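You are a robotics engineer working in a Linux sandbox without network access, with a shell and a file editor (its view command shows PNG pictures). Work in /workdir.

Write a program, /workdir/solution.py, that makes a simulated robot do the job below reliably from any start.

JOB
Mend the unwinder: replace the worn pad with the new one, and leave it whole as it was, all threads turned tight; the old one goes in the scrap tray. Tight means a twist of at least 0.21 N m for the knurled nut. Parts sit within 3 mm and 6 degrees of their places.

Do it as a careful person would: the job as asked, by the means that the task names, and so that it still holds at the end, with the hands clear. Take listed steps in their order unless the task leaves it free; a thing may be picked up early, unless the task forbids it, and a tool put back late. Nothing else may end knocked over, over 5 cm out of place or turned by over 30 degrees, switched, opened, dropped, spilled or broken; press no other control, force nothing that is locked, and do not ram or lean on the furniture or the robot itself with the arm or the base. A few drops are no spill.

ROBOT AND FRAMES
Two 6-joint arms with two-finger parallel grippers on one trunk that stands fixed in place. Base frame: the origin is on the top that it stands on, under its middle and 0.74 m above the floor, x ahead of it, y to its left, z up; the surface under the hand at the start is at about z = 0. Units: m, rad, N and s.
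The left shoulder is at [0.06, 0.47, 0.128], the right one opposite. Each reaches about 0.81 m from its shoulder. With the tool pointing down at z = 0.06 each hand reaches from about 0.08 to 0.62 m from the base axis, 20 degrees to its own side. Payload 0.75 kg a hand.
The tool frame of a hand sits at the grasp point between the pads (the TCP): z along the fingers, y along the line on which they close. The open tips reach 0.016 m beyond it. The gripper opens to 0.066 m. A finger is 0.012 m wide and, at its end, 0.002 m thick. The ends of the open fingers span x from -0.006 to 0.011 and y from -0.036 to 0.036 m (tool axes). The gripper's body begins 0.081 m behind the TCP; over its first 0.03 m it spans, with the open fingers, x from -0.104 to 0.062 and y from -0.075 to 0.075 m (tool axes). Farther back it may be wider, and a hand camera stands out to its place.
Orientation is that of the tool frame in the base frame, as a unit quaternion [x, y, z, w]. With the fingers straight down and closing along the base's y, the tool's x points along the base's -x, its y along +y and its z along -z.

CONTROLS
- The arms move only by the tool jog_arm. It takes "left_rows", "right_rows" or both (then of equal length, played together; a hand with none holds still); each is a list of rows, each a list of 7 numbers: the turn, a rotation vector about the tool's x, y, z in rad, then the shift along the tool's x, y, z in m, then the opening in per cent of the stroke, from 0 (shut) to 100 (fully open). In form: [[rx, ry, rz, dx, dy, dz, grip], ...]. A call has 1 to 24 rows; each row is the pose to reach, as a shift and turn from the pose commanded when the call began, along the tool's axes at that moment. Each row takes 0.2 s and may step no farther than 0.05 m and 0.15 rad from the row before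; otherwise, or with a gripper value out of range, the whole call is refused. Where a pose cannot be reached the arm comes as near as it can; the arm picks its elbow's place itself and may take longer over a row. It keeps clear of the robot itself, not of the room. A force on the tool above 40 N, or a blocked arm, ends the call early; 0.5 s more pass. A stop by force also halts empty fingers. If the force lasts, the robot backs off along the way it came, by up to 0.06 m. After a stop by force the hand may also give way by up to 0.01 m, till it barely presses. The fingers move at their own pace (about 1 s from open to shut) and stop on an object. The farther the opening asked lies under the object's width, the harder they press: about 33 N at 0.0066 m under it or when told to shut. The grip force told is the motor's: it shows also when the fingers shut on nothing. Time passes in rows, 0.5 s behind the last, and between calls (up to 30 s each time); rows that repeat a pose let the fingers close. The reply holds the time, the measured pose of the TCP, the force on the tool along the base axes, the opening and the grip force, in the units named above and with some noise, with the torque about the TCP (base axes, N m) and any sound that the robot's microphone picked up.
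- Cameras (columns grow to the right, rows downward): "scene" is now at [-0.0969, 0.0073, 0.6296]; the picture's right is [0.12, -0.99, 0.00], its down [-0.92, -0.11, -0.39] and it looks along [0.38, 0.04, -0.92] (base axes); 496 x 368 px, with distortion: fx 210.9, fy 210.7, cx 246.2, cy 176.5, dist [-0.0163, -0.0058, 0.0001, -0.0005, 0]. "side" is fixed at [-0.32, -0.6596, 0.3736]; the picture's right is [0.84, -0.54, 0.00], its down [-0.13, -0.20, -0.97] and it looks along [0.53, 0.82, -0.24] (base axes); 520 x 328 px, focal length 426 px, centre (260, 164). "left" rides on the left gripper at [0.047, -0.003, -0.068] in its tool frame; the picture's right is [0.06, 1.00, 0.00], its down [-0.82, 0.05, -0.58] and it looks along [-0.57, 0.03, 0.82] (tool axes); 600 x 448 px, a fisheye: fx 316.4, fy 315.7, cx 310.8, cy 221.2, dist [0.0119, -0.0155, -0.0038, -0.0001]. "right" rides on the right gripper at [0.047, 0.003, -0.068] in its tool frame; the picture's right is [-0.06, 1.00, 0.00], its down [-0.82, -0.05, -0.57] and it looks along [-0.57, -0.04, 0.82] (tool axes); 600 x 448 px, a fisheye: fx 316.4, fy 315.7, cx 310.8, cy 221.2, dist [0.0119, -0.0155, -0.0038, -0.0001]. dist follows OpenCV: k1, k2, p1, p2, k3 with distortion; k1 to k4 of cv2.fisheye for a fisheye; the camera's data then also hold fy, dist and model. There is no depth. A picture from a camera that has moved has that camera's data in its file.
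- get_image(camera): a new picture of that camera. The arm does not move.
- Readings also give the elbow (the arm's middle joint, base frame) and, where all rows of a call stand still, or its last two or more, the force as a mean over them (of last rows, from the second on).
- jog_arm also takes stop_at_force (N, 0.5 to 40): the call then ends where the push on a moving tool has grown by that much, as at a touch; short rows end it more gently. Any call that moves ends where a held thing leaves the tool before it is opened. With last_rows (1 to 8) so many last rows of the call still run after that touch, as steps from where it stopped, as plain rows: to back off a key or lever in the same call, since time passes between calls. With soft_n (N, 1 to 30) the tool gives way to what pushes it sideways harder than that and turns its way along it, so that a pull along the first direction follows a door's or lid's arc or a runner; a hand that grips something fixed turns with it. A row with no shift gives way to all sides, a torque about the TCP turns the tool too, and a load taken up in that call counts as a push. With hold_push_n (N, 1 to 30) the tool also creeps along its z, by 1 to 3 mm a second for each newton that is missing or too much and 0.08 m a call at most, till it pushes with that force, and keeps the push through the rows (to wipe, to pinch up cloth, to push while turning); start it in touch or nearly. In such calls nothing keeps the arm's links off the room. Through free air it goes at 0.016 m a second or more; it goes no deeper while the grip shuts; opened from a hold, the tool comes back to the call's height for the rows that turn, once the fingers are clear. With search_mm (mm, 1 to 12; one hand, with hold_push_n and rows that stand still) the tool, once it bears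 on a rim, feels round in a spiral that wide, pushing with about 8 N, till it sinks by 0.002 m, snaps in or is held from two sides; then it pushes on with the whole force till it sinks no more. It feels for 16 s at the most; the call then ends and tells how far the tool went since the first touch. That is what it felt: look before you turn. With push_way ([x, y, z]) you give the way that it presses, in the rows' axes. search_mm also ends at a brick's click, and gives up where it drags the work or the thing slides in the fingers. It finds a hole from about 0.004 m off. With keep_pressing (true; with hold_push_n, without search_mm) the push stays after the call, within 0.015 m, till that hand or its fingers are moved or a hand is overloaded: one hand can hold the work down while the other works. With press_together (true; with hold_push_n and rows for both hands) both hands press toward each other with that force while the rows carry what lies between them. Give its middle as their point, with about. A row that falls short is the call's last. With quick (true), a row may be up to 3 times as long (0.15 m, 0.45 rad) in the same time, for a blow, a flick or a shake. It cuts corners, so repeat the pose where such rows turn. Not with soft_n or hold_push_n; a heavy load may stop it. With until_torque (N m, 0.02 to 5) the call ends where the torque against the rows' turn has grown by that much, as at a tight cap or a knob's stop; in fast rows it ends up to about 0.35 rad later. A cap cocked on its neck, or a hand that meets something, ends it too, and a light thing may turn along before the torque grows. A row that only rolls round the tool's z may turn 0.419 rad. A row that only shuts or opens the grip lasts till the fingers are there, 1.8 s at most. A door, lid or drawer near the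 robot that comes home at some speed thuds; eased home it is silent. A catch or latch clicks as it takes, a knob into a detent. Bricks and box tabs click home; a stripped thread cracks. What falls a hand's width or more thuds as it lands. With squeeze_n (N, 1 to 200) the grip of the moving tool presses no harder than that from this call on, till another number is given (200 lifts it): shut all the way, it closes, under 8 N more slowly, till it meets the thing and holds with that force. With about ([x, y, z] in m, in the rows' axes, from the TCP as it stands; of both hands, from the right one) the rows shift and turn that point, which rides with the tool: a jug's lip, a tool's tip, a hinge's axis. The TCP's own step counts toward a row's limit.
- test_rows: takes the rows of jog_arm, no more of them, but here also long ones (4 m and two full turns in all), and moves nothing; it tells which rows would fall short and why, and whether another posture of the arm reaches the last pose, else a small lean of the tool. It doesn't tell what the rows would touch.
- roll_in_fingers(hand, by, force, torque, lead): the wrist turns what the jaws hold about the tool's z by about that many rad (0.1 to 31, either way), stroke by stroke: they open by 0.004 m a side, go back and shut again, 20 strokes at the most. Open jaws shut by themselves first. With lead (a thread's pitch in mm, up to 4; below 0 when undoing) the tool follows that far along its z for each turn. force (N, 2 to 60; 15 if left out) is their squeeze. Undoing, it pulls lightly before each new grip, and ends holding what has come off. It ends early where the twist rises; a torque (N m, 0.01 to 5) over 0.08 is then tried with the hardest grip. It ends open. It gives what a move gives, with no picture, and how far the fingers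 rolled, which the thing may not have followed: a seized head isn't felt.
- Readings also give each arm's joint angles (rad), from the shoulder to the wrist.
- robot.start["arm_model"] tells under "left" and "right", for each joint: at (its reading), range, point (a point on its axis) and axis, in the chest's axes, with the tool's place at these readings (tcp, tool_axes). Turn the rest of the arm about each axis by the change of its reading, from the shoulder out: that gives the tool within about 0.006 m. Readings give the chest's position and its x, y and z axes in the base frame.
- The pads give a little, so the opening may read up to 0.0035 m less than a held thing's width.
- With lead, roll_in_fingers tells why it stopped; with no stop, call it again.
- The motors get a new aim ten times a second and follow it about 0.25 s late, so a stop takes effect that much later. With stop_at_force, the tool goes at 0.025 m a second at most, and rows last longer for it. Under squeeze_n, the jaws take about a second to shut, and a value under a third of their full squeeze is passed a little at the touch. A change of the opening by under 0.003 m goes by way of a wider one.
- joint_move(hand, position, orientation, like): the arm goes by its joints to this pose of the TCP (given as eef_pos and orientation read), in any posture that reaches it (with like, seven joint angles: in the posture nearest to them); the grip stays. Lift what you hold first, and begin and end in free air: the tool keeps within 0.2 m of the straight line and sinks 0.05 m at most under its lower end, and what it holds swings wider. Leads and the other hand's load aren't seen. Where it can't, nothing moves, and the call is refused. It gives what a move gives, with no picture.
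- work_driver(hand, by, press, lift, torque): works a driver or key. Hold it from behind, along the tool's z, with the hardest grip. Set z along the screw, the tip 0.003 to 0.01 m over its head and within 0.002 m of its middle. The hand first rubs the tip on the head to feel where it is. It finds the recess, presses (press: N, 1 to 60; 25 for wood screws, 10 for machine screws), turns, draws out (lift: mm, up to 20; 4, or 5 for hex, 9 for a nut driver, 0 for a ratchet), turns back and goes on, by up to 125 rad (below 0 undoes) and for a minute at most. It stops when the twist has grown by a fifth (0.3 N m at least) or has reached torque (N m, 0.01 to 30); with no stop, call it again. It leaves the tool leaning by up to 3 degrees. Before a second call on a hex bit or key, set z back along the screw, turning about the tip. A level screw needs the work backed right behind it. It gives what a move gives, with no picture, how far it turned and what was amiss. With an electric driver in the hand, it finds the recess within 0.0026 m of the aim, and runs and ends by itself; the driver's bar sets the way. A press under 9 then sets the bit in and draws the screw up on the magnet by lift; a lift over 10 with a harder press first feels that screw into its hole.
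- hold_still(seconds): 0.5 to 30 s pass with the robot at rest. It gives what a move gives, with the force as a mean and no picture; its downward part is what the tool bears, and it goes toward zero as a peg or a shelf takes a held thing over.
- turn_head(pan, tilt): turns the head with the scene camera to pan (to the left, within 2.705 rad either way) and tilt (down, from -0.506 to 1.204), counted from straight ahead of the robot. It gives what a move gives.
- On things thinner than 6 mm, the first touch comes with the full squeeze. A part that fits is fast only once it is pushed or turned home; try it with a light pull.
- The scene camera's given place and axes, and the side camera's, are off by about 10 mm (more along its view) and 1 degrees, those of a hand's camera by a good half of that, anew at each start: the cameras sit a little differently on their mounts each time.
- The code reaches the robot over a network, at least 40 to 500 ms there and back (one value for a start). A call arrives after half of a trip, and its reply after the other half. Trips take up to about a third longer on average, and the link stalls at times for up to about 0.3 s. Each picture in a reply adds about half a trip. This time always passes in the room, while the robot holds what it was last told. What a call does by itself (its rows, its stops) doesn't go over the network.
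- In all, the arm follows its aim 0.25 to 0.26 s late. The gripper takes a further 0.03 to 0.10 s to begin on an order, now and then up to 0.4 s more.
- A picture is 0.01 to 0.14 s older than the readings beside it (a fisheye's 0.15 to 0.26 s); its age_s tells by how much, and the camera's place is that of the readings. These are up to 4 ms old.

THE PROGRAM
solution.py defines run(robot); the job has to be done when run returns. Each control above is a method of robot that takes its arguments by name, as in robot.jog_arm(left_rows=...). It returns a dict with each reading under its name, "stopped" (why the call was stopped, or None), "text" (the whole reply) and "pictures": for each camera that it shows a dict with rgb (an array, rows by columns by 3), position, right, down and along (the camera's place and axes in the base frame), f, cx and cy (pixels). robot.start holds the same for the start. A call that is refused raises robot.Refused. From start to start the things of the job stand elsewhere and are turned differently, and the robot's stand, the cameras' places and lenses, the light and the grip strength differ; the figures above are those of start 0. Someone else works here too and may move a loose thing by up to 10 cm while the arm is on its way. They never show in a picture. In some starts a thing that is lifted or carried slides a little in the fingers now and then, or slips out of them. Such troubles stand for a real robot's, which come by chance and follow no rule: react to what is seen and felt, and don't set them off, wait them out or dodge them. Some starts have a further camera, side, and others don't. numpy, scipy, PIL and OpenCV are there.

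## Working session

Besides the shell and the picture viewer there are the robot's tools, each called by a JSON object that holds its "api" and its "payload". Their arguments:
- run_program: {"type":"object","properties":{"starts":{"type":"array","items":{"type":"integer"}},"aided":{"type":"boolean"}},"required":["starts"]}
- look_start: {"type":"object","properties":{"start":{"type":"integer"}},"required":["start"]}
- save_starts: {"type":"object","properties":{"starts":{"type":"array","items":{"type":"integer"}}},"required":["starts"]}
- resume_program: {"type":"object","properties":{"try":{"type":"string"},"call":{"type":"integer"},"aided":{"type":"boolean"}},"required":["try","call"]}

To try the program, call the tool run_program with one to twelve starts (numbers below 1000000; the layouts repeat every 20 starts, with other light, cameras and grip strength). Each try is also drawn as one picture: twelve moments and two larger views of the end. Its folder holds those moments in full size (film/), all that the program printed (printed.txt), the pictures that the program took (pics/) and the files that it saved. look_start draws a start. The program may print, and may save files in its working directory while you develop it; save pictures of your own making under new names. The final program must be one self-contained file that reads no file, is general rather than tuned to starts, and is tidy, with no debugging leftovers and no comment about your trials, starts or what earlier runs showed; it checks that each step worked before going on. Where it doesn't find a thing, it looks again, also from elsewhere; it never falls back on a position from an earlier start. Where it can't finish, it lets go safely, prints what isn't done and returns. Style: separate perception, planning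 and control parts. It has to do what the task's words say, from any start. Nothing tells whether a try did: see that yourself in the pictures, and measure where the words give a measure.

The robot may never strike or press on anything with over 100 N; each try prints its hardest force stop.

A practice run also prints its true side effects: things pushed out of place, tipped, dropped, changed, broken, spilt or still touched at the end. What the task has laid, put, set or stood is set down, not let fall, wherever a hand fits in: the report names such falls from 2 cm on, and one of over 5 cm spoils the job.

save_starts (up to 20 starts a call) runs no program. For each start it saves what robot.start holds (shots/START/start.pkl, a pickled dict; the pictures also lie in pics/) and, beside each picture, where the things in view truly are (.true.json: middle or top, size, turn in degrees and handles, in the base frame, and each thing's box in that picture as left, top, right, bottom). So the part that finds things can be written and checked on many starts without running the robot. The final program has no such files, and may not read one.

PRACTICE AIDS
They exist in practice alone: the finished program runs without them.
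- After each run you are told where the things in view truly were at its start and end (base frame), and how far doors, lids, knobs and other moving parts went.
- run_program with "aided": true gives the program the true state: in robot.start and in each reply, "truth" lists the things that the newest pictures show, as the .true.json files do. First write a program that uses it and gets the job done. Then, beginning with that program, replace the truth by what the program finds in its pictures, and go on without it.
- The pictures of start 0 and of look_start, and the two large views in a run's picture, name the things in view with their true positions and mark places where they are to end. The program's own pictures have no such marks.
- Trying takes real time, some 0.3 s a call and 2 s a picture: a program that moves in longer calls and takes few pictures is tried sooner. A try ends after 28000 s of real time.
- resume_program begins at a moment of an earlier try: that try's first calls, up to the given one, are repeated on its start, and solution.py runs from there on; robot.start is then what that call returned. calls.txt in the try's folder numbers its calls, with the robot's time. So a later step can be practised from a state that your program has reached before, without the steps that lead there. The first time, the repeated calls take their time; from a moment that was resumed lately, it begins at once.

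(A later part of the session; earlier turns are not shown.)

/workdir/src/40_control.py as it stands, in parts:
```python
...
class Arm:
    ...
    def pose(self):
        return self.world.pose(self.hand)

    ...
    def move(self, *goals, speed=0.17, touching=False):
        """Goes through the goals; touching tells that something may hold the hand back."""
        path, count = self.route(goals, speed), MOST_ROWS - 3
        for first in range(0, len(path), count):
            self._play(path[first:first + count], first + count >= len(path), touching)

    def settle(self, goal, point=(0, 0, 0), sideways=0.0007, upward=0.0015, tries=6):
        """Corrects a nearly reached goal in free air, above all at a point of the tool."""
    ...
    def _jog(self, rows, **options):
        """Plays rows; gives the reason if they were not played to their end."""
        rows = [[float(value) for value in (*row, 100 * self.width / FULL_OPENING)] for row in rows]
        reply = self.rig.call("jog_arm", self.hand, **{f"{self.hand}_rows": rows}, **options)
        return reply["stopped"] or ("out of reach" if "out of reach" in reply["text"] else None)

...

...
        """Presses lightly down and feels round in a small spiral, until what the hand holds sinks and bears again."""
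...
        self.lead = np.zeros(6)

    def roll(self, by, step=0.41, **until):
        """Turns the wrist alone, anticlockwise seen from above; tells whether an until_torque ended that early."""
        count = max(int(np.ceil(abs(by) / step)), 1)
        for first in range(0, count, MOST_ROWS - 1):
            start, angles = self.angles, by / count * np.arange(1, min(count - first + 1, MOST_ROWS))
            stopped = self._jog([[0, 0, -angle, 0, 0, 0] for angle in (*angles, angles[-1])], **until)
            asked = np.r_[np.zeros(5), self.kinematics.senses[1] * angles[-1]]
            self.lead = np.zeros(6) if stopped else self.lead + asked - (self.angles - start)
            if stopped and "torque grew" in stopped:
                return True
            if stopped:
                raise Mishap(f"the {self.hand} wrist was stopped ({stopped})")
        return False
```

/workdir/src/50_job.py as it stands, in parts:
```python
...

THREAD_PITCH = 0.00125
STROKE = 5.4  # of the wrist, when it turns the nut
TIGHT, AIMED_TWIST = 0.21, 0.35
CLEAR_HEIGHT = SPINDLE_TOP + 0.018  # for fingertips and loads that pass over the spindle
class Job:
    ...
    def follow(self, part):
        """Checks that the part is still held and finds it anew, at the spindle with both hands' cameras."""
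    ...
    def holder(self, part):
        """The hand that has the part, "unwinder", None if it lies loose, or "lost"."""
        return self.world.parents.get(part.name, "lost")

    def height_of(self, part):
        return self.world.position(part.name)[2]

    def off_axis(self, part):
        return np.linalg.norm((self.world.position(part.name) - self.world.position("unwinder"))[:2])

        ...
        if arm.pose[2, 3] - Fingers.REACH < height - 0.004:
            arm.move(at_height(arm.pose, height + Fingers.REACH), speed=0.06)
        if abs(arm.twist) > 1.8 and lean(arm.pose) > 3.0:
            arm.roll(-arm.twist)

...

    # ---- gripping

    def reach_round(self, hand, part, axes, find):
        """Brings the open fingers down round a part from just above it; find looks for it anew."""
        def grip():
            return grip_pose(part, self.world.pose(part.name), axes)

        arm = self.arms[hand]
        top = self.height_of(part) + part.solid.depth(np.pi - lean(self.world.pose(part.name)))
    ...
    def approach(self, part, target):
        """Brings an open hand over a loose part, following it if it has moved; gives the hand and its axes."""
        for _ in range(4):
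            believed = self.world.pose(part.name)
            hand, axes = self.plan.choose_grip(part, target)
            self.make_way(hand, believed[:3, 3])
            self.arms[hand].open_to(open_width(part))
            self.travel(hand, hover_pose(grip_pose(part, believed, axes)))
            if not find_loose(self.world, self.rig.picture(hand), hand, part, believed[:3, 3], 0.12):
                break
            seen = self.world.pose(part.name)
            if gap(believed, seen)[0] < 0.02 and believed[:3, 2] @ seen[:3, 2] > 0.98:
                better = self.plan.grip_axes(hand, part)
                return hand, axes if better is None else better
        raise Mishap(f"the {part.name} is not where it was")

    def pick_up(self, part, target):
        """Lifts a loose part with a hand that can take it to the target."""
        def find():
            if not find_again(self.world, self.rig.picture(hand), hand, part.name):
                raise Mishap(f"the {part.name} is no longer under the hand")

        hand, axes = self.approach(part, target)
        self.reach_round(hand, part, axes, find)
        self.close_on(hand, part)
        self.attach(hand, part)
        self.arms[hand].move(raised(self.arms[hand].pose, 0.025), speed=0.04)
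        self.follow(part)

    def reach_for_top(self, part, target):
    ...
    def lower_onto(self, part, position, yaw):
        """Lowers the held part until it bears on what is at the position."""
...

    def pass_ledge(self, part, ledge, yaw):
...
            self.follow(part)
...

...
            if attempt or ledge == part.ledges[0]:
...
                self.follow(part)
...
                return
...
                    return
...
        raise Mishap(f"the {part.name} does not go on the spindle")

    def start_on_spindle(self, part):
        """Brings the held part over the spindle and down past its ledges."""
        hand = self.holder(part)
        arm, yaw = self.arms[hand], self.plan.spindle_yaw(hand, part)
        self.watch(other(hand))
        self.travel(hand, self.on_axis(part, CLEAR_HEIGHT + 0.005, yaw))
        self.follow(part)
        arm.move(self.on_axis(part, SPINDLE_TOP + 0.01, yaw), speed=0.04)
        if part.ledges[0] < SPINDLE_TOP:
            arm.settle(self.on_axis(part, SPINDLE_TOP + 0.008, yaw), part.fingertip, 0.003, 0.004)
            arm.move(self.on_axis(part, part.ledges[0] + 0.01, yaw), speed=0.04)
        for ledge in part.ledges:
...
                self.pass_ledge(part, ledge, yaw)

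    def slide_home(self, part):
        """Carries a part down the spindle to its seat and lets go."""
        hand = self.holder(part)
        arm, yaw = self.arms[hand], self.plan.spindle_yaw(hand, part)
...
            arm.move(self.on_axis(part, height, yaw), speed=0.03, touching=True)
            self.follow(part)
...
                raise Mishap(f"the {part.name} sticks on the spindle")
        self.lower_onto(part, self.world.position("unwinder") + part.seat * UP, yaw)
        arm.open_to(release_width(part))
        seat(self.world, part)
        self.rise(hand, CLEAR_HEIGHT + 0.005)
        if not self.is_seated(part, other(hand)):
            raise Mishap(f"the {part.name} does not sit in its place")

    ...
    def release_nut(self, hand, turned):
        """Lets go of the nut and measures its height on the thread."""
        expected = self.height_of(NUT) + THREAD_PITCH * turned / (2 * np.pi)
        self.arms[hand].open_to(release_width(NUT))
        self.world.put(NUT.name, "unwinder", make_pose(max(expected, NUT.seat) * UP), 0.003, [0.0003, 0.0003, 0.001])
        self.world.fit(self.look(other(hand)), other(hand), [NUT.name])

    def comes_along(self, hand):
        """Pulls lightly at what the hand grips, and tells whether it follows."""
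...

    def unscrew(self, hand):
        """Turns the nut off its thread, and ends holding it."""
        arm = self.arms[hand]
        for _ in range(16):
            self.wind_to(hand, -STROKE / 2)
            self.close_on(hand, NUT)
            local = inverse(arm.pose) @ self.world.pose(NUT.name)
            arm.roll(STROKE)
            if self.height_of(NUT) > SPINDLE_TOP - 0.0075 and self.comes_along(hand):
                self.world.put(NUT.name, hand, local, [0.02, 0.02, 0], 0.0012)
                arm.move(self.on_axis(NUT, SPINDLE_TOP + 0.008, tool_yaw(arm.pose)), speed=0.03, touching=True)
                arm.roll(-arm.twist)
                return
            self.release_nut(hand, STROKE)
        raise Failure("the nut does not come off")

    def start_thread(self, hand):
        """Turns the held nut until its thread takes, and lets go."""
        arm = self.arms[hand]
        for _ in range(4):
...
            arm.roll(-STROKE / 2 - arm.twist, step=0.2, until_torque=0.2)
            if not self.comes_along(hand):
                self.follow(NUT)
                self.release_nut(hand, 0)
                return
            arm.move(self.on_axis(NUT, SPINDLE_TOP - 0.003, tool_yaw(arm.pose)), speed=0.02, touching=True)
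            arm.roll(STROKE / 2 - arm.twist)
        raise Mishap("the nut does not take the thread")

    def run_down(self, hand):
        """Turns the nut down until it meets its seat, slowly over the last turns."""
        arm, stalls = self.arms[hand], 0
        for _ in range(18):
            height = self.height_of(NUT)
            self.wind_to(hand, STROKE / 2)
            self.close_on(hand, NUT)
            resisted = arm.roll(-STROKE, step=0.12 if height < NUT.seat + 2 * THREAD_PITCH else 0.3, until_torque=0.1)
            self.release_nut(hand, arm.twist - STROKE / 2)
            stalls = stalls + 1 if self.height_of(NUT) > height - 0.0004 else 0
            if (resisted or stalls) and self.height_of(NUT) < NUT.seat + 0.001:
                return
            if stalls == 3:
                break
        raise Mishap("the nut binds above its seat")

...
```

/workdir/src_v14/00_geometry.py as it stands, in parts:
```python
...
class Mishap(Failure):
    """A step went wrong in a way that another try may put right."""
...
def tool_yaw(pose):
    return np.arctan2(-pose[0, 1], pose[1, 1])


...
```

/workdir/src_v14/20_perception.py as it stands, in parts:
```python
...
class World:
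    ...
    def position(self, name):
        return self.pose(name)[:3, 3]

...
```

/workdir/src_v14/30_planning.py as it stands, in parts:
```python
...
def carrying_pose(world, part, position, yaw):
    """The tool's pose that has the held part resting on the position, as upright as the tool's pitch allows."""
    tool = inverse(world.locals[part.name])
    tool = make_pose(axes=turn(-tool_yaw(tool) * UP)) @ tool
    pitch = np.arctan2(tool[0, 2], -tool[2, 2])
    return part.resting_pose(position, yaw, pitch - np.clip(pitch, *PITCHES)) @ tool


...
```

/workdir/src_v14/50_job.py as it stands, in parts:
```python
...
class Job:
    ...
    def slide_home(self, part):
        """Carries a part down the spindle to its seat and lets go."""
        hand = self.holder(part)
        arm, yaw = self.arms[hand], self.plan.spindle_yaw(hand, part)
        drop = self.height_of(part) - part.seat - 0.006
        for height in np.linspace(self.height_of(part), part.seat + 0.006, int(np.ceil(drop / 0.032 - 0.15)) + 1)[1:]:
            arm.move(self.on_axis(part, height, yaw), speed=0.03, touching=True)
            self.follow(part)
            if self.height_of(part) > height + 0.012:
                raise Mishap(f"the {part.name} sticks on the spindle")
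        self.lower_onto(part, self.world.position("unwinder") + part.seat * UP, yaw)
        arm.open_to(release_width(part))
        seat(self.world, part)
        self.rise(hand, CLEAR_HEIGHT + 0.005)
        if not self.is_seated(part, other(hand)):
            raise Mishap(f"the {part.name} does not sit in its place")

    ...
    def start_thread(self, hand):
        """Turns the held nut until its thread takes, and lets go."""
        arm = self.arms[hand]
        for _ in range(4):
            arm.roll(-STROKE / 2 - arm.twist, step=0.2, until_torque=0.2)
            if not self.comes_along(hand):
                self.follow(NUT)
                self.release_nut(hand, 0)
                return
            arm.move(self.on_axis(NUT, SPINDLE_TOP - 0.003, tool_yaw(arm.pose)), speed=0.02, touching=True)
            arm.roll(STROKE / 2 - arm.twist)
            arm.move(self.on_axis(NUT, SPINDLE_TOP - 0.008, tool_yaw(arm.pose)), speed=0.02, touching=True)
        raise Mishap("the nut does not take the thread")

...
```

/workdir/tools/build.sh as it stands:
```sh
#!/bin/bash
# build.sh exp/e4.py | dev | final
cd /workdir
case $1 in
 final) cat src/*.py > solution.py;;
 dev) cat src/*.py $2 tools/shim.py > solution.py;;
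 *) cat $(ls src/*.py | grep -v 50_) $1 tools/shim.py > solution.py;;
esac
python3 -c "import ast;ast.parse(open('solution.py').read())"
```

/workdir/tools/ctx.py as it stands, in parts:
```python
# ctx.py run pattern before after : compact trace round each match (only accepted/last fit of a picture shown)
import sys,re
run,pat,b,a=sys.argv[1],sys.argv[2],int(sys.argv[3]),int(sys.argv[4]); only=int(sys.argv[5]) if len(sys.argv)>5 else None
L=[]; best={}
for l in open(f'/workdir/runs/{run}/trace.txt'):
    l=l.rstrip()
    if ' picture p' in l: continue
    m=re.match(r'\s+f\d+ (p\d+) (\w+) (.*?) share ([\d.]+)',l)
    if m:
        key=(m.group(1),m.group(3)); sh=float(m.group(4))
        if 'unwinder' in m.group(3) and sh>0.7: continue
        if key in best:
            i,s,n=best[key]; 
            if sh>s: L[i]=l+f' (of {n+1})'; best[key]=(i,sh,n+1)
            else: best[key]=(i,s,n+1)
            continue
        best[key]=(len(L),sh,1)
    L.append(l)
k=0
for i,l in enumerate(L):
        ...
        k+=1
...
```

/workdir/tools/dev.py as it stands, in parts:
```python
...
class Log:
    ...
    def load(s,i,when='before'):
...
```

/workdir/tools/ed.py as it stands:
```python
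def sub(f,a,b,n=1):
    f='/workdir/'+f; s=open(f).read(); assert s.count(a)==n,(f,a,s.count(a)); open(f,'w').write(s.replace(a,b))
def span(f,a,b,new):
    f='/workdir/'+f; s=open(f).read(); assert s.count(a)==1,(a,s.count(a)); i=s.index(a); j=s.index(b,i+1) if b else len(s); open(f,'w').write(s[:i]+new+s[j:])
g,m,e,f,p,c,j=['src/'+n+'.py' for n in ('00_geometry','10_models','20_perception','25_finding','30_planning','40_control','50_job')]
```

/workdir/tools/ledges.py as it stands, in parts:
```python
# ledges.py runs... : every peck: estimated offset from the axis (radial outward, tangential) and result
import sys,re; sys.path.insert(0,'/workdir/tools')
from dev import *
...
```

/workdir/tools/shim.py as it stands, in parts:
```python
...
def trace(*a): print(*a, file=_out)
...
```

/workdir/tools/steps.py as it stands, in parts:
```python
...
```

```bash
cd /workdir; grep -c "feel_down" src/*.py; python3 - <<'E'
import sys; sys.path.insert(0,'/workdir/tools')
from ed import *
if 'feel_down' not in open('/workdir/'+c).read():
    sub(c,"    def roll(self, by,","""    def feel_down(self):
        \"\"\"Presses lightly down and feels round in a small spiral, until what the hand holds sinks and bears again.\"\"\"
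        self._jog(np.zeros((3, 6)), hold_push_n=4, search_mm=4, push_way=(-self.pose[2, :3]).tolist())
        self.lead = np.zeros(6)

    def roll(self, by,""")
    span(j,"    def pass_ledge(self","    def start_on_spindle(",'''    def pass_ledge(self, part, ledge, yaw):
        """Lowers the held part over a ledge of the spindle, feeling for the way where it catches."""
        def is_past():
            self.follow(part)
            return self.height_of(part) < ledge - 0.0022 and self.off_axis(part) < 0.003

        arm, bore = self.arms[self.holder(part)], self.world.locals[part.name][:3, 3]
        for attempt in range(4):
            if attempt or ledge == part.ledges[0]:
                arm.settle(self.on_axis(part, ledge + 0.005, yaw), bore, 0.0015, 0.002, tries=3)
                self.follow(part)
                arm.settle(self.on_axis(part, ledge + 0.004, yaw), bore, 0.0007, 0.002)
            arm.move(self.on_axis(part, ledge - 0.006, yaw), speed=0.02, touching=True)
            if is_past():
                return
            if self.off_axis(part) < 0.004:
                arm.feel_down()
                if is_past():
                    return
            arm.move(self.on_axis(part, ledge + 0.006, yaw), speed=0.03, touching=True)
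        raise Mishap(f"the {part.name} does not go on the spindle")

''')
    sub(j,"""        for ledge in part.ledges:
            self.pass_ledge(part, ledge, yaw)
""","""        for ledge in part.ledges:
            if self.height_of(part) > ledge - 0.004:
                self.pass_ledge(part, ledge, yaw)
""")
    span(j,"        drop = self.height_of(part) - part.seat - 0.006","            self.follow(part)\n            if self.height_of(part) > height + 0.012","""        while self.height_of(part) > part.seat + 0.011:
            start = self.height_of(part)
            height = max(start - 0.033, part.seat + 0.006)
            arm.move(self.on_axis(part, height, yaw), speed=0.03, touching=True)
""")
    sub(j,"            if self.height_of(part) > height + 0.012:","            if self.height_of(part) > min(height + 0.012, start - 0.001):")
    span(j,"""    def on_axis(self""","    # ---- gripping","""    def on_axis(self, part, height, yaw):
        return carrying_pose(self.world, part, self.world.position("unwinder") + height * UP, yaw)

""")
    sub(j,"""        for _ in range(4):
            arm.roll(-STROKE / 2 - arm.twist, step=0.2""","""        for _ in range(4):
            arm.move(self.on_axis(NUT, SPINDLE_TOP - 0.0075, tool_yaw(arm.pose)), speed=0.02, touching=True)
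            arm.roll(-STROKE / 2 - arm.twist, step=0.2""")
    sub(j,"""            arm.move(self.on_axis(NUT, SPINDLE_TOP - 0.008, tool_yaw(arm.pose)), speed=0.02, touching=True)
        raise Mishap("the nut does not take""","""        raise Mishap("the nut does not take""")
E
python3 tools/ctx.py 015_start8 'start_thread' 0 26 1 | cut -c1-150; python3 tools/ctx.py 015_start5 'run_down' 0 75 1 | grep -v "left 4 at\|unwinder" | cut -c1-170
```

```text
src/00_geometry.py:0
src/10_models.py:0
src/20_perception.py:0
src/25_finding.py:0
src/30_planning.py:0
src/40_control.py:0
src/50_job.py:0
----- 015_start8
== start_thread right
#500 t=938.8  right 15 until_torque=0.2 at [139.2,-51.6,145.8] yaw -77.0 lean 2.6 open 29.0 F [1.6,5.6,-1.1] Mz 0.15
#501 t=941.0  right 6 at [139.9,-50.8,156.5] yaw -77.2 lean 3.3 open 29.0 F [0.5,1.9,0.4] Mz -0.04
#502 t=944.0  right 11 at [138.5,-51.2,149.4] yaw -77.3 lean 1.2 open 29.0 F [0.4,-1.7,-0.7] Mz -0.01
#503 t=947.9  right 15 at [138.8,-51.4,150.2] yaw -128.3 lean 1.4 open 29.0 F [-1.9,-8.7,-3.2] Mz -0.13
#504 t=950.0  right 6 at [139.0,-49.6,148.2] yaw -128.2 lean 1.6 open 29.0 F [-0.9,2.4,5.5] Mz 0.0
#505 t=959.5  right 24 until_torque=0.2 at [141.8,-50.2,148.0] yaw -22.8 lean 1.2 open 29.0 F [0.0,-5.3,-0.6] Mz 0.09
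#506 t=961.6  right 6 until_torque=0.2 at [141.4,-49.6,148.0] yaw -77.9 lean 1.3 open 29.0 F [-0.7,-3.5,1.0] Mz 0.13
#507 t=963.6  right 6 at [141.4,-49.6,159.2] yaw -78.3 lean 1.3 open 29.0 F [0.2,0.7,-1.1] Mz 0.02
#508 t=966.0  right 7 at [138.8,-51.6,148.5] yaw -78.2 lean 1.3 open 29.0 F [-0.1,-2.0,-0.7] Mz -0.03
#509 t=969.8  right 15 at [139.2,-51.3,150.2] yaw -128.0 lean 1.3 open 29.0 F [-2.0,-8.7,-2.7] Mz -0.14
#510 t=972.0  right 6 at [141.2,-50.1,143.5] yaw -128.2 lean 1.3 open 29.1 F [-0.2,2.6,-1.6] Mz -0.03
#511 t=980.9  right 24 until_torque=0.2 at [140.0,-50.6,142.9] yaw -22.4 lean 1.6 open 29.1 F [1.1,4.7,0.1] Mz 0.13
#512 t=983.0  right 6 until_torque=0.2 at [140.4,-50.5,142.9] yaw -77.4 lean 1.5 open 29.1 F [0.2,-0.6,-3.9] Mz 0.12
#513 t=985.1  right 6 at [140.4,-50.7,142.9] yaw -77.7 lean 1.6 open 29.1 F [-1.0,-5.7,-20.5] Mz 0.1
#514 t=986.9  right 4 at [140.7,-50.8,142.9] yaw -77.8 lean 1.5 open 29.1 F [1.5,8.5,-1.8] Mz 0.15
    f656 p174 right nut share 0.76 moved 0.5 9.4 mid [139.8,-52.3,131.4] tilt [1.4,-3.1] true ([140.0,-50.0,132.0],0,-93.0) (of 4)
    f665 p175 left nut share 0.81 moved 0.6 0.3 mid [139.8,-52.3,131.6] tilt [1.1,-1.3] true ([140.0,-50.0,132.0],0,-93.0)
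#517 t=991.9  right 3 at [139.3,-50.7,144.9] yaw -78.1 lean 1.3 open 43.3 F [1.5,-0.1,-2.4] Mz 0.05
    f667 p176 left nut share 0.93 moved 0.1 0.0 mid [139.7,-52.0,132.0] tilt [-0.0,0.0] true ([140.0,-50.0,132.0],0,-93.0)
== run_down right
#519 t=994.4  right 4 at [141.0,-51.4,145.4] yaw -78.4 lean 0.8 open 43.3 F [-1.1,-3.2,-2.9] Mz -0.01
#520 t=996.2  right 4 at [140.2,-51.6,141.6] yaw -78.2 lean 0.9 open 43.3 F [0.2,2.3,-3.4] Mz -0.01
#521 t=1000.0  right 15 at [140.4,-52.2,141.6] yaw -129.3 lean 1.0 open 43.3 F [0.1,0.4,-2.5] Mz -0.14
#522 t=1001.6  right 3 at [140.2,-51.2,142.6] yaw -129.1 lean 0.9 open 29.8 F [0.2,1.2,0.5] Mz 0.0
#523 t=1009.1  right 20 until_torque=0.1 at [140.0,-50.6,141.7] yaw -77.6 lean 0.8 open 29.2 F [-0.5,-2.2,-1.5] Mz 0.15
#524 t=1010.8  right 3 at [140.2,-51.6,142.0] yaw -78.2 lean 0.8 open 42.5 F [-0.6,-0.9,-2.6] Mz 0.11
----- 015_start5
== run_down left
#960 t=1514.8  left 15 at [240.4,47.1,143.0] yaw 89.0 lean 0.5 open 43.1 F [3.8,-8.3,-0.1] Mz -0.12
#962 t=1517.5  left 3 at [238.8,47.3,144.0] yaw 89.4 lean 0.4 open 29.6 F [1.4,-5.4,-0.8] Mz 0.02
#963 t=1524.1  left 20 until_torque=0.1 at [240.1,47.4,143.1] yaw 140.5 lean 0.5 open 29.6 F [0.4,-0.1,-0.9] Mz 0.09
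#964 t=1525.5  left 3 at [240.5,47.5,143.1] yaw 140.3 lean 0.6 open 42.0 F [3.6,-6.9,-0.2] Mz 0.14
    f2293 p421 right nut share 0.92 moved 0.0 0.0 mid [240.3,47.7,131.9] tilt [-0.0,0.0] true ([240.0,50.0,131.0],0,-43.0)
#966 t=1529.3  left 15 at [240.2,48.5,144.3] yaw 89.3 lean 0.4 open 42.0 F [0.2,-0.3,-2.2] Mz -0.1
#967 t=1530.8  left 3 at [239.4,48.3,144.3] yaw 89.4 lean 0.3 open 29.3 F [1.4,-2.9,-0.1] Mz 0.0
#968 t=1539.0  left 20 until_torque=0.1 at [239.6,48.6,143.4] yaw 140.8 lean 0.3 open 29.3 F [-0.5,0.2,-0.5] Mz 0.14
#969 t=1540.4  left 3 at [239.9,48.7,143.4] yaw 140.6 lean 0.3 open 42.1 F [0.6,-1.4,-1.1] Mz 0.12
    f2295 p422 right nut share 0.80 moved 0.1 0.0 mid [240.3,47.8,130.8] tilt [-0.0,0.0] true ([240.0,50.0,130.0],0,8.0)
#973 t=1547.0  left 15 at [239.4,48.3,141.9] yaw 89.2 lean 0.4 open 42.1 F [-0.8,2.2,-3.7] Mz -0.11
#974 t=1548.4  left 3 at [239.1,47.7,142.3] yaw 89.4 lean 0.6 open 29.5 F [2.1,-4.7,-0.1] Mz -0.07
#975 t=1555.3  left 20 until_torque=0.1 at [239.8,48.1,141.3] yaw 140.5 lean 0.5 open 29.4 F [-1.1,0.5,-0.2] Mz 0.1
#976 t=1556.7  left 3 at [239.1,47.8,141.8] yaw 140.2 lean 0.6 open 42.1 F [0.5,-0.7,-2.6] Mz 0.12
    f2297 p423 right nut share 0.79 moved 0.1 0.0 mid [240.2,47.8,129.7] tilt [-0.0,0.0] true ([240.0,50.0,129.0],0,61.0)
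#978 t=1560.6  left 15 at [240.0,48.1,142.3] yaw 89.5 lean 0.6 open 42.1 F [-0.6,0.7,-2.8] Mz -0.09
#980 t=1563.3  left 3 at [239.3,47.3,141.8] yaw 89.5 lean 0.8 open 30.1 F [0.1,0.3,0.6] Mz 0.02
#981 t=1571.5  left 20 until_torque=0.1 at [240.1,47.5,141.2] yaw 140.9 lean 0.8 open 30.1 F [2.2,-4.8,0.4] Mz 0.15
#982 t=1572.9  left 3 at [241.0,47.9,141.2] yaw 140.9 lean 0.9 open 42.1 F [0.2,0.6,-1.7] Mz 0.05
    f2299 p424 right nut share 0.88 moved 0.0 0.0 mid [240.4,47.7,128.5] tilt [0.0,-0.0] true ([240.0,50.0,128.0],0,113.0)
#986 t=1579.5  left 15 at [240.4,48.0,141.2] yaw 89.2 lean 0.9 open 42.1 F [-0.5,-1.8,0.3] Mz -0.1
#988 t=1582.9  left 3 at [239.4,48.4,139.4] yaw 89.4 lean 0.8 open 29.8 F [0.4,0.6,0.8] Mz 0.0
#989 t=1589.5  left 20 until_torque=0.1 at [239.4,48.1,138.5] yaw 140.8 lean 0.7 open 29.7 F [-0.4,2.2,0.0] Mz 0.11
#990 t=1590.8  left 3 at [240.3,47.0,138.5] yaw 140.3 lean 1.1 open 42.8 F [0.7,-2.9,-0.8] Mz 0.12
    f2301 p425 right nut share 0.66 moved 0.0 0.0 mid [240.4,47.7,127.4] tilt [0.0,-0.0] true ([240.0,50.0,127.0],0,163.0)
#992 t=1594.7  left 15 at [240.4,48.0,140.0] yaw 89.3 lean 1.0 open 42.8 F [1.0,-0.4,-0.7] Mz -0.12
#995 t=1599.0  left 3 at [238.7,47.8,139.4] yaw 89.0 lean 0.8 open 28.9 F [-2.2,4.3,-0.1] Mz -0.03
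#996 t=1606.0  left 24 until_torque=0.1 at [239.2,48.7,138.5] yaw -65.0 lean 0.7 open 28.8 F [-0.4,0.9,1.1] Mz 0.12
#997 t=1611.4  left 24 until_torque=0.1 at [239.8,48.3,138.5] yaw 140.1 lean 0.9 open 28.9 F [2.7,-6.1,1.3] Mz 0.16
#998 t=1612.8  left 3 at [239.4,49.2,138.5] yaw 139.8 lean 0.6 open 42.2 F [-2.2,5.6,-3.1] Mz 0.1
    f2303 p426 right nut share 0.65 moved 0.0 0.0 mid [240.3,47.7,126.3] tilt [-0.0,-0.0] true ([240.0,50.0,126.0],0,-145.0)
#1000 t=1616.6  left 15 at [239.6,48.0,139.1] yaw 89.3 lean 0.9 open 42.2 F [-1.0,1.7,-2.3] Mz -0.08
#1002 t=1619.3  left 3 at [239.5,48.1,136.5] yaw 89.3 lean 1.0 open 29.8 F [1.6,-4.1,0.0] Mz -0.12
#1003 t=1628.3  left 24 until_torque=0.1 at [239.0,49.1,136.4] yaw -64.6 lean 0.7 open 29.6 F [-0.1,-0.8,0.1] Mz 0.18
#1004 t=1632.0  left 24 until_torque=0.1 at [239.4,49.1,136.4] yaw -104.3 lean 0.7 open 29.1 F [2.2,-2.2,2.1] Mz -0.37 STOP the torque grew by the amount asked; the 
#1005 t=1633.3  left 3 at [239.5,48.7,136.4] yaw -104.0 lean 0.9 open 43.3 F [2.8,-3.0,1.3] Mz -0.07
    f2305 p427 right nut share 0.77 moved 0.0 0.0 mid [240.4,47.7,125.2] tilt [0.0,-0.0] true ([240.0,50.0,125.0],0,32.0)
== tighten left
#1007 t=1636.2  left 10 at [239.4,49.5,135.8] yaw 90.0 lean 0.7 open 43.3 F [1.0,-0.8,0.0] Mz -0.06
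#1009 t=1638.6  left 2 at [241.0,48.2,135.9] yaw 89.1 lean 1.2 open 43.3 F [0.9,-2.8,0.9] Mz 0.08
#1010 t=1639.5  left 2 at [240.8,48.6,135.9] yaw 87.3 lean 1.1 open 43.3 F [-0.7,1.2,-0.5] Mz 0.06
#1011 t=1640.5  left 2 at [240.9,47.5,135.9] yaw 85.4 lean 1.4 open 43.3 F [1.5,-7.4,1.9] Mz 0.07
#1012 t=1641.5  left 2 at [240.8,47.7,135.9] yaw 83.6 lean 1.3 open 43.3 F [0.4,1.2,-0.3] Mz 0.06
#1013 t=1642.9  left 3 at [239.1,47.9,135.3] yaw 83.3 lean 1.1 open 29.6 F [-3.1,6.4,0.1] Mz 0.02
#1014 t=1643.9  left 2 at [239.1,47.9,135.3] yaw 82.2 lean 1.1 open 29.3 F [-2.5,4.0,-0.1] Mz 0.25
#1015 t=1644.9  left 2 at [239.1,47.8,135.9] yaw 80.6 lean 1.1 open 29.6 F [-1.9,3.4,0.3] Mz 0.24
#1016 t=1645.9  left 2 at [238.8,47.7,135.9] yaw 78.7 lean 1.1 open 29.5 F [-3.1,5.0,0.7] Mz 0.29
#1017 t=1646.8  left 2 at [239.1,48.2,135.9] yaw 77.3 lean 1.0 open 29.5 F [-2.4,5.6,0.2] Mz 0.31
#1018 t=1647.8  left 2 at [239.1,47.8,135.9] yaw 75.6 lean 1.1 open 29.2 F [1.2,-7.5,4.5] Mz 0.38
#1019 t=1648.8  left 2 at [239.1,47.8,135.9] yaw 74.1 lean 1.1 open 29.2 F [-3.0,0.9,0.5] Mz 0.43
#1020 t=1649.8  left 2 at [238.9,48.1,135.9] yaw 72.6 lean 1.0 open 29.2 F [-2.0,2.2,0.5] Mz 0.42
#1021 t=1650.8  left 2 at [239.1,48.2,135.9] yaw 71.1 lean 1.0 open 29.2 F [-2.4,2.4,-0.4] Mz 0.51
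#1022 t=1652.1  left 3 at [240.3,47.4,135.9] yaw 69.9 lean 1.3 open 43.3 F [1.9,-6.1,1.0] Mz 0.15
    f2307 p428 right nut share 0.84 moved 0.0 0.0 mid [240.4,47.7,125.2] tilt [0.0,-0.0] true ([240.0,50.0,125.0],0,27.0)
#1024 t=1654.3  left 6 at [240.4,48.2,166.6] yaw 69.5 lean 1.1 open 43.3 F [-2.5,3.9,-1.9] Mz 0.02
#1025 t=1656.2  left 7 at [240.4,48.4,166.6] yaw -64.4 lean 1.1 open 43.3 F [-0.8,1.1,-1.8] Mz 0.09
    f2309 p429 right nut share 0.80 moved 0.3 0.2 mid [240.4,47.7,125.2] tilt [0.1,-0.1] true ([240.0,50.0,125.0],0,27.0)
== inspect_tray worn pad
#1027 t=1661.4  left 21 at [214.1,472.3,313.9] yaw 0.7 lean 1.9 open 43.3 F [-0.6,2.2,-3.7] Mz -0.12
#1028 t=1666.6  right 23 at [220.2,-471.2,316.7] yaw -0.0 lean 1.2 open 65.5 F [1.0,-3.1,0.8] Mz 0.13
    f2310 p430 scene tray share 0.58 moved 1.8 0.1 mid [289.7,-221.0,12.5] tilt [0.0,0.0] true ([290.0,-220.0,13.0],0)
    f2311 p430 scene worn pad share 1.00 moved 0.6 0.0 mid [290.9,-221.5,9.0] tilt [0.0,0.0] true ([290.0,-219.0,9.0],0)
```

```bash
cd /workdir; python3 - <<'E'
import sys; sys.path.insert(0,'/workdir/tools')
from ed import *
span(j,"    def start_thread(self","    def run_down(",'''    def start_thread(self, hand):
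        """Turns the held nut so that its thread takes, and lets go."""
        arm = self.arms[hand]
        self.lower_onto(NUT, self.world.position("unwinder") + THREAD_START * UP, tool_yaw(arm.pose))
        arm.roll(-STROKE / 2 - arm.twist, step=0.2, until_torque=0.2)
        if self.comes_along(hand):
            self.lift_nut(hand)
            raise Mishap("the nut does not take the thread")
        self.follow(NUT)
        self.release_nut(hand, 0)

''')
sub(j,"""                arm.move(self.on_axis(NUT, SPINDLE_TOP + 0.008, tool_yaw(arm.pose)), speed=0.03, touching=True)
                arm.roll(-arm.twist)
                return
""","""                self.lift_nut(hand)
                return
""")
sub(j,"    def unscrew(self",'''    def lift_nut(self, hand):
        """Lifts the loose nut off the spindle and unwinds the wrist."""
        arm = self.arms[hand]
        arm.move(self.on_axis(NUT, SPINDLE_TOP + 0.008, tool_yaw(arm.pose)), speed=0.03, touching=True)
        arm.roll(-arm.twist)

    def unscrew(self''')
sub(j,"if self.height_of(NUT) > SPINDLE_TOP - 0.0075 and","if self.height_of(NUT) > THREAD_START - 2 * THREAD_PITCH and")
sub(j,"THREAD_PITCH = 0.00125\n","THREAD_PITCH = 0.00125\nTHREAD_START = 0.124  # height of the nut's underside when it rests on the thread\n")
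E
sed -n '/# ---- putting on the spindle/,/# ---- the nut/p' src/50_job.py; tools/build.sh dev
```

```text
    # ---- putting on the spindle

    def pass_ledge(self, part, ledge, yaw):
        """Lowers the held part over a ledge of the spindle, feeling for the way where it catches."""
        def is_past():
            self.follow(part)
            return self.height_of(part) < ledge - 0.0022 and self.off_axis(part) < 0.003

        arm, bore = self.arms[self.holder(part)], self.world.locals[part.name][:3, 3]
        for attempt in range(4):
            if attempt or ledge == part.ledges[0]:
                arm.settle(self.on_axis(part, ledge + 0.005, yaw), bore, 0.0015, 0.002, tries=3)
                self.follow(part)
                arm.settle(self.on_axis(part, ledge + 0.004, yaw), bore, 0.0007, 0.002)
            arm.move(self.on_axis(part, ledge - 0.006, yaw), speed=0.02, touching=True)
            if is_past():
                return
            if self.off_axis(part) < 0.004:
                arm.feel_down()
                if is_past():
                    return
            arm.move(self.on_axis(part, ledge + 0.006, yaw), speed=0.03, touching=True)
        raise Mishap(f"the {part.name} does not go on the spindle")

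    def start_on_spindle(self, part):
        """Brings the held part over the spindle and down past its ledges."""
        hand = self.holder(part)
        arm, yaw = self.arms[hand], self.plan.spindle_yaw(hand, part)
        self.watch(other(hand))
        self.travel(hand, self.on_axis(part, CLEAR_HEIGHT + 0.005, yaw))
        self.follow(part)
        arm.move(self.on_axis(part, SPINDLE_TOP + 0.01, yaw), speed=0.04)
        if part.ledges[0] < SPINDLE_TOP:
            arm.settle(self.on_axis(part, SPINDLE_TOP + 0.008, yaw), part.fingertip, 0.003, 0.004)
            arm.move(self.on_axis(part, part.ledges[0] + 0.01, yaw), speed=0.04)
        for ledge in part.ledges:
            if self.height_of(part) > ledge - 0.004:
                self.pass_ledge(part, ledge, yaw)

    def slide_home(self, part):
        """Carries a part down the spindle to its seat and lets go."""
        hand = self.holder(part)
        arm, yaw = self.arms[hand], self.plan.spindle_yaw(hand, part)
        while self.height_of(part) > part.seat + 0.011:
            start = self.height_of(part)
            height = max(start - 0.033, part.seat + 0.006)
            arm.move(self.on_axis(part, height, yaw), speed=0.03, touching=True)
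            self.follow(part)
            if self.height_of(part) > min(height + 0.012, start - 0.001):
                raise Mishap(f"the {part.name} sticks on the spindle")
        self.lower_onto(part, self.world.position("unwinder") + part.seat * UP, yaw)
        arm.open_to(release_width(part))
        seat(self.world, part)
        self.rise(hand, CLEAR_HEIGHT + 0.005)
        if not self.is_seated(part, other(hand)):
            raise Mishap(f"the {part.name} does not sit in its place")

    # ---- the nut
```

{"api": "run_program", "payload": {"starts": [5,16,11,4], "aided": true}}

```text
start 5: the program ran to its end; ended at 921 s after 532 calls; force stops 0; side effects: none; picture: runs/018_start5/film.png
truly, at the start (base frame, m): new pad middle [0.13, 0.196, 0.005], turned -162.0 degrees; spool platter middle [0.24, 0.05, 0.055], turned -90.0 degrees; sticker roll middle [0.24, 0.05, 0.06], turned -90.0 degrees; top flange middle [0.24, 0.05, 0.089], turned -90.0 degrees; spacer sleeve middle [0.24, 0.05, 0.108], turned -90.0 degrees; knurled nut middle [0.24, 0.05, 0.125], turned -90.0 degrees; pad tray top [0.29, -0.22, 0.004], turned -90.0 degrees; unwinder leaflet middle [0.469, 0.193, 0.133], turned -72.0 degrees; scrap tray middle [0.29, -0.22, 0.013], turned -90.0 degrees
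truly, at the end (base frame, m): new pad middle [0.24, 0.049, 0.031], turned -143.0 degrees; spool platter middle [0.24, 0.049, 0.055], turned -91.0 degrees; sticker roll middle [0.241, 0.049, 0.06], turned -89.0 degrees; top flange middle [0.241, 0.05, 0.089], turned -91.0 degrees; spacer sleeve middle [0.24, 0.05, 0.108], turned -91.0 degrees; knurled nut middle [0.24, 0.05, 0.125], turned 25.0 degrees; worn pad middle [0.292, -0.219, 0.009], turned -161.0 degrees; pad tray top [0.291, -0.219, 0.004], turned -90.0 degrees; scrap tray middle [0.291, -0.219, 0.013], turned -90.0 degrees; unwinder leaflet middle [0.475, 0.197, 0.133], turned -73.0 degrees
The nut is tight, at about 0.39 N m.
The unwinder is mended, and the worn pad is in the scrap tray.

start 16: the program ran to its end; ended at 931 s after 533 calls; force stops 0; side effects: none; picture: runs/018_start16/film.png
truly, at the start (base frame, m): new pad middle [0.175, 0.139, 0.005], turned -52.0 degrees; spool platter middle [0.34, 0.05, 0.055], turned -90.0 degrees; sticker roll middle [0.34, 0.05, 0.06], turned -90.0 degrees; top flange middle [0.34, 0.05, 0.089], turned -90.0 degrees; spacer sleeve middle [0.34, 0.05, 0.108], turned -90.0 degrees; knurled nut middle [0.34, 0.05, 0.125], turned -90.0 degrees; pad tray top [0.39, -0.22, 0.004], turned -90.0 degrees; unwinder leaflet middle [0.516, 0.123, 0.133], turned -94.0 degrees; scrap tray middle [0.39, -0.22, 0.013], turned -90.0 degrees
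truly, at the end (base frame, m): new pad middle [0.34, 0.05, 0.031], turned -63.0 degrees; spool platter middle [0.34, 0.051, 0.055], turned -96.0 degrees; sticker roll middle [0.34, 0.05, 0.06], turned -92.0 degrees; top flange middle [0.34, 0.051, 0.089], turned -91.0 degrees; spacer sleeve middle [0.341, 0.051, 0.108], turned -91.0 degrees; knurled nut middle [0.34, 0.05, 0.125], turned 12.0 degrees; worn pad middle [0.392, -0.219, 0.009], turned -152.0 degrees; pad tray top [0.39, -0.22, 0.004], turned -90.0 degrees; scrap tray middle [0.39, -0.22, 0.013], turned -90.0 degrees
Trying again: the sleeve does not sit in its place.
The nut is tight, at about 0.37 N m.
The unwinder is mended, and the worn pad is in the scrap tray.

start 11: the program ran to its end; ended at 1140 s after 510 calls; force stops 0; side effects: none; picture: runs/018_start11/film.png
truly, at the start (base frame, m): new pad middle [0.095, 0.258, 0.005], turned 84.0 degrees; spool platter middle [0.14, 0.05, 0.055], turned -90.0 degrees; sticker roll middle [0.14, 0.05, 0.06], turned -90.0 degrees; top flange middle [0.14, 0.05, 0.089], turned -90.0 degrees; spacer sleeve middle [0.14, 0.05, 0.108], turned -90.0 degrees; knurled nut middle [0.14, 0.05, 0.125], turned -90.0 degrees; pad tray top [0.19, -0.22, 0.004], turned -90.0 degrees; unwinder leaflet middle [0.442, 0.175, 0.133], turned -96.0 degrees; scrap tray middle [0.19, -0.22, 0.013], turned -90.0 degrees
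truly, at the end (base frame, m): new pad middle [0.14, 0.05, 0.031], turned 154.0 degrees; spool platter middle [0.14, 0.051, 0.055], turned -89.0 degrees; sticker roll middle [0.139, 0.051, 0.06], turned -95.0 degrees; top flange middle [0.14, 0.049, 0.089], turned -85.0 degrees; spacer sleeve middle [0.14, 0.049, 0.108], turned -81.0 degrees; knurled nut middle [0.14, 0.05, 0.125], turned 20.0 degrees; worn pad middle [0.189, -0.221, 0.009], turned -171.0 degrees; pad tray top [0.19, -0.22, 0.004], turned -90.0 degrees; scrap tray middle [0.19, -0.22, 0.013], turned -90.0 degrees; unwinder leaflet middle [0.442, 0.175, 0.133], turned -96.0 degrees
The nut is tight, at about 0.40 N m.
The unwinder is mended, and the worn pad is in the scrap tray.

start 4: the program ran to its end; ended at 951 s after 542 calls; force stops 0; side effects: none; picture: runs/018_start4/film.png
truly, at the start (base frame, m): new pad middle [0.464, 0.012, 0.005], turned -64.0 degrees; spool platter middle [0.34, 0.05, 0.055], turned -90.0 degrees; sticker roll middle [0.34, 0.05, 0.06], turned -90.0 degrees; top flange middle [0.34, 0.05, 0.089], turned -90.0 degrees; spacer sleeve middle [0.34, 0.05, 0.108], turned -90.0 degrees; knurled nut middle [0.34, 0.05, 0.125], turned -90.0 degrees; pad tray top [0.39, -0.22, 0.004], turned -90.0 degrees; scrap tray middle [0.39, -0.22, 0.013], turned -90.0 degrees; unwinder leaflet middle [0.636, 0.125, 0.133], turned -94.0 degrees
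truly, at the end (base frame, m): new pad middle [0.34, 0.05, 0.031], turned -50.0 degrees; spool platter middle [0.34, 0.05, 0.055], turned -95.0 degrees; sticker roll middle [0.34, 0.05, 0.06], turned -92.0 degrees; top flange middle [0.34, 0.05, 0.089], turned -91.0 degrees; spacer sleeve middle [0.34, 0.051, 0.108], turned -92.0 degrees; knurled nut middle [0.34, 0.05, 0.125], turned 16.0 degrees; worn pad middle [0.395, -0.219, 0.009], turned -166.0 degrees; pad tray top [0.39, -0.22, 0.004], turned -90.0 degrees; scrap tray middle [0.39, -0.22, 0.013], turned -90.0 degrees
The nut is tight, at about 0.36 N m.
The unwinder is mended, and the worn pad is in the scrap tray.
```

```bash
cd /workdir; rm -rf src_v15; cp -r src src_v15; cat > tools/moved.py <<'E'
# moved.py runs... : when did bystanders move (by the truth in the log)
import sys,pickle,re,numpy as np
for run in sys.argv[1:]:
    L=pickle.load(open(f'/workdir/runs/{run}/log.pkl','rb')); last={}; out=[]
    step={}; cur=''
    for l in open(f'/workdir/runs/{run}/trace.txt'):
        if l.startswith('=='): cur=l[3:].strip()
        m=re.match(r'#(\d+) picture p(\d+)',l)
        if m: step[int(m.group(2))]=(m.group(1),cur)
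    for i,p in enumerate(L['pics']):
        for t in p['truth'] or []:
            if t['name'] in ('unwinder leaflet','scrap tray') or 'unwinder' in t['name']:
                c=np.array(t['centre']); 
                if t['name'] in last and np.linalg.norm(c-last[t['name']][0])>0.0015: out.append(f"{t['name']} {np.round((c-last[t['name']][0])*1000)} between {step[last[t['name']][1]]} and {step[i]}")
                last[t['name']]=(c,i)
    print(run,*out,sep='\n   ')
E
python3 tools/moved.py $(ls runs | grep '^01[58]'); python3 tools/steps.py 018 | sed 's/draw.unwi:[0-9/]* //g; s/park.[a-z]*:[0-9/]* //g; s/pick.unwi:[0-9/]* //g' | cut -c1-700; grep -h search_mm runs/018*/trace.txt | sed 's/hold_push.*\] at/at/; s/STOPPED.*measured one/STOP/' | cut -c1-200
```

```text
015_start11
   scrap tray [2. 3. 0.] between ('203', 'scrap worn pad') and ('210', 'scrap worn pad')
015_start16
015_start20
015_start3
015_start5
015_start8
018_start11
018_start16
018_start4
018_start5
   unwinder leaflet [6. 4. 0.] between ('323', 'slide_home platter') and ('326', 'pick_up roll unwinder')
018_start11 surv.:42/10 unsc.left:128/9 draw.tray:43/5 scra.pad:25/5 star.pad:15/2 pass.pad:11/4 pass.pad:19/4 slid.pad:14/3 star.plat:18/2 pass.plat:13/4 pass.plat:4/2 slid.plat:18/5 star.roll:12/2 pass.roll:6/4 slid.roll:13/3 star.flan:17/2 pass.flan:29/6 pass.flan:8/2 slid.flan:22/3 star.slee:12/2 pass.slee:8/4 pass.slee:4/2 slid.slee:8/1 star.nut:15/2 pass.nut:39/6 star.left:20/3 run_.left:140/7 tigh.left:24/2 insp.pad:14/1 

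018_start16 surv.:31/10 unsc.left:102/9 draw.tray:28/5 scra.pad:20/5 star.pad:15/2 pass.pad:8/4 pass.pad:22/4 slid.pad:12/3 star.plat:13/2 pass.plat:43/10 slid.plat:21/5 star.roll:9/2 pass.roll:17/6 slid.roll:11/1 star.flan:9/2 pass.flan:14/4 pass.flan:20/4 slid.flan:10/1 star.slee:6/2 pass.slee:22/6 pass.slee:3/2 [Mishap the sleeve does not sit in its place] slid.slee:7/1 reco.slee:6/1 star.nut:6/2 pass.nut:25/6 star.left:12/3 run_.left:120/7 tigh.left:23/2 insp.pad:10/1 

018_start4 surv.:31/10 unsc.left:104/9 draw.tray:26/5 scra.pad:18/5 star.pad:10/2 pass.pad:9/4 pass.pad:14/4 slid.pad:10/3 star.plat:6/2 pass.plat:72/16 slid.plat:12/5 star.roll:8/2 pass.roll:17/6 slid.roll:6/1 star.flan:15/2 pass.flan:11/4 pass.flan:32/4 slid.flan:10/1 star.slee:14/2 pass.slee:16/6 pass.slee:21/4 slid.slee:6/1 star.nut:10/2 pass.nut:25/6 star.left:17/3 run_.left:115/7 tigh.left:16/2 insp.pad:10/1 

018_start5 surv.:32/10 unsc.left:112/9 draw.tray:28/5 scra.pad:22/5 star.pad:10/2 pass.pad:12/4 pass.pad:2/2 slid.pad:18/7 star.plat:11/2 pass.plat:13/4 pass.plat:18/4 slid.plat:16/3 star.roll:12/2 pass.roll:7/4 slid.roll:9/3 star.flan:17/2 pass.flan:26/6 pass.flan:7/2 slid.flan:17/3 star.slee:9/2 pass.slee:5/4 pass.slee:3/2 slid.slee:6/1 star.nut:13/2 pass.nut:7/4 star.left:19/3 run_.left:113/7 tigh.left:25/2 insp.pad:10/1 

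#253 t=550.2  left 3 at [138.7, 53.1, 77.3] yaw -79.1 lean 33.0 open 52.5 F [1.5, -1.4, 4.2] Mz -0.06 the left tool went since the first touch: [0.0011, 0.0013, -0.0574]
#366 t=778.5  left 3 at [140.3, 46.2, 140.1] yaw -79.4 lean 2.3 open 28.1 F [1.1, -3.9, 1.6] Mz 0.06 STOP the left tool went since the first touch: [-0.002, 0.0015, -0.0159]
#437 t=941.5  left 3 at [139.1, 48.4, 142.5] yaw -80.2 lean 1.8 open 29.2 F [-3.5, 6.5, 11.8] Mz -0.11 the left tool went since the first touch: [0.0001, 0.0, -0.0006]
#242 t=414.1  left 3 at [346.2, 50.6, 91.5] yaw -56.0 lean 36.7 open 52.5 F [1.9, -3.9, 4.6] Mz -0.02 the left tool went since the first touch: [-0.0013, 0.0021, -0.0436]
#294 t=509.5  left 3 at [346.9, 42.8, 136.4] yaw -55.7 lean 3.1 open 22.1 F [4.4, -6.6, 3.8] Mz 0.01 STOP the left tool went since the first touch: [-0.0029, 0.0009, -0.0339]
#334 t=575.0  left 3 at [349.8, 43.6, 85.8] yaw -55.5 lean 2.8 open 56.6 F [4.4, -5.8, 3.9] Mz 0.02 STOP the left tool went since the first touch: [-0.0023, 0.0029, -0.0333]
#374 t=647.7  left 3 at [350.1, 42.2, 106.2] yaw -55.7 lean 2.5 open 27.8 F [3.4, -4.8, 3.6] Mz -0.01 STOP the left tool went since the first touch: [0.0004, 0.0013, -0.0335]
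#411 t=702.8  left 3 at [350.2, 41.6, 138.0] yaw -55.8 lean 1.6 open 19.0 F [3.0, -4.6, 0.9] Mz -0.01 STOP the left tool went since the first touch: [-0.0022, 0.0012, -0.0159]
#450 t=765.9  left 3 at [349.1, 42.7, 144.7] yaw -56.9 lean 1.8 open 29.5 F [-1.0, 2.1, 14.7] Mz -0.4 the left tool went since the first touch: [0.0002, -0.0003, -0.0007]
#249 t=403.6  left 3 at [337.6, 53.4, 76.4] yaw -55.9 lean 33.4 open 52.0 F [-0.8, -3.3, 3.5] Mz 0.02 the left tool went since the first touch: [-0.0003, 0.0018, -0.0576]
#288 t=465.6  left 3 at [344.9, 46.0, 169.7] yaw -56.2 lean 1.9 open 22.6 F [-7.7, 8.4, 3.1] Mz 0.09 the left tool went since the first touch: [-0.0003, 0.0006, -0.0004]
#321 t=508.8  left 3 at [342.1, 45.0, 142.5] yaw -55.4 lean 3.3 open 22.6 F [3.7, -6.2, 2.4] Mz 0.04 STOP the left tool went since the first touch: [-0.0046, 0.0006, -0.0271]
#363 t=568.0  left 3 at [342.0, 46.7, 85.6] yaw -55.9 lean 2.6 open 57.0 F [3.0, -5.0, 2.0] Mz 0.01 STOP the left tool went since the first touch: [-0.0017, 0.0018, -0.0337]
#398 t=648.5  left 3 at [342.5, 46.7, 104.9] yaw -56.9 lean 1.9 open 27.6 F [-1.2, 3.3, -1.0] Mz 0.09 the left tool went since the first touch: [-0.0004, 0.0014, -0.0002]
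#431 t=707.1  left 3 at [343.7, 44.0, 137.4] yaw -56.4 lean 1.0 open 19.2 F [4.7, -9.7, 6.6] Mz -0.08 STOP the left tool went since the first touch: [0.0018, 0.0015, -0.0161]
#437 t=727.8  left 3 at [342.7, 45.7, 122.8] yaw -54.7 lean 0.7 open 19.2 F [2.4, 0.6, -1.2] Mz -0.09 the left tool went since the first touch: [-0.0011, 0.0012, 0.0001]
#472 t=791.4  left 3 at [339.9, 49.1, 144.9] yaw -55.6 lean 4.2 open 29.5 F [2.7, -4.4, 2.2] Mz -0.02 STOP the left tool went since the first touch: [-0.0029, 0.0011, -0.0051]
#314 t=522.5  left 3 at [243.7, 43.5, 106.0] yaw -66.7 lean 0.8 open 23.1 F [-2.7, 2.9, 5.0] Mz -0.05 the left tool went since the first touch: [0.0004, 0.0006, -0.0477]
#388 t=651.4  left 3 at [243.2, 45.6, 141.1] yaw -66.8 lean 3.0 open 28.9 F [2.0, -4.2, 1.0] Mz 0.04 STOP the left tool went since the first touch: [-0.0012, 0.0038, -0.0154]
```

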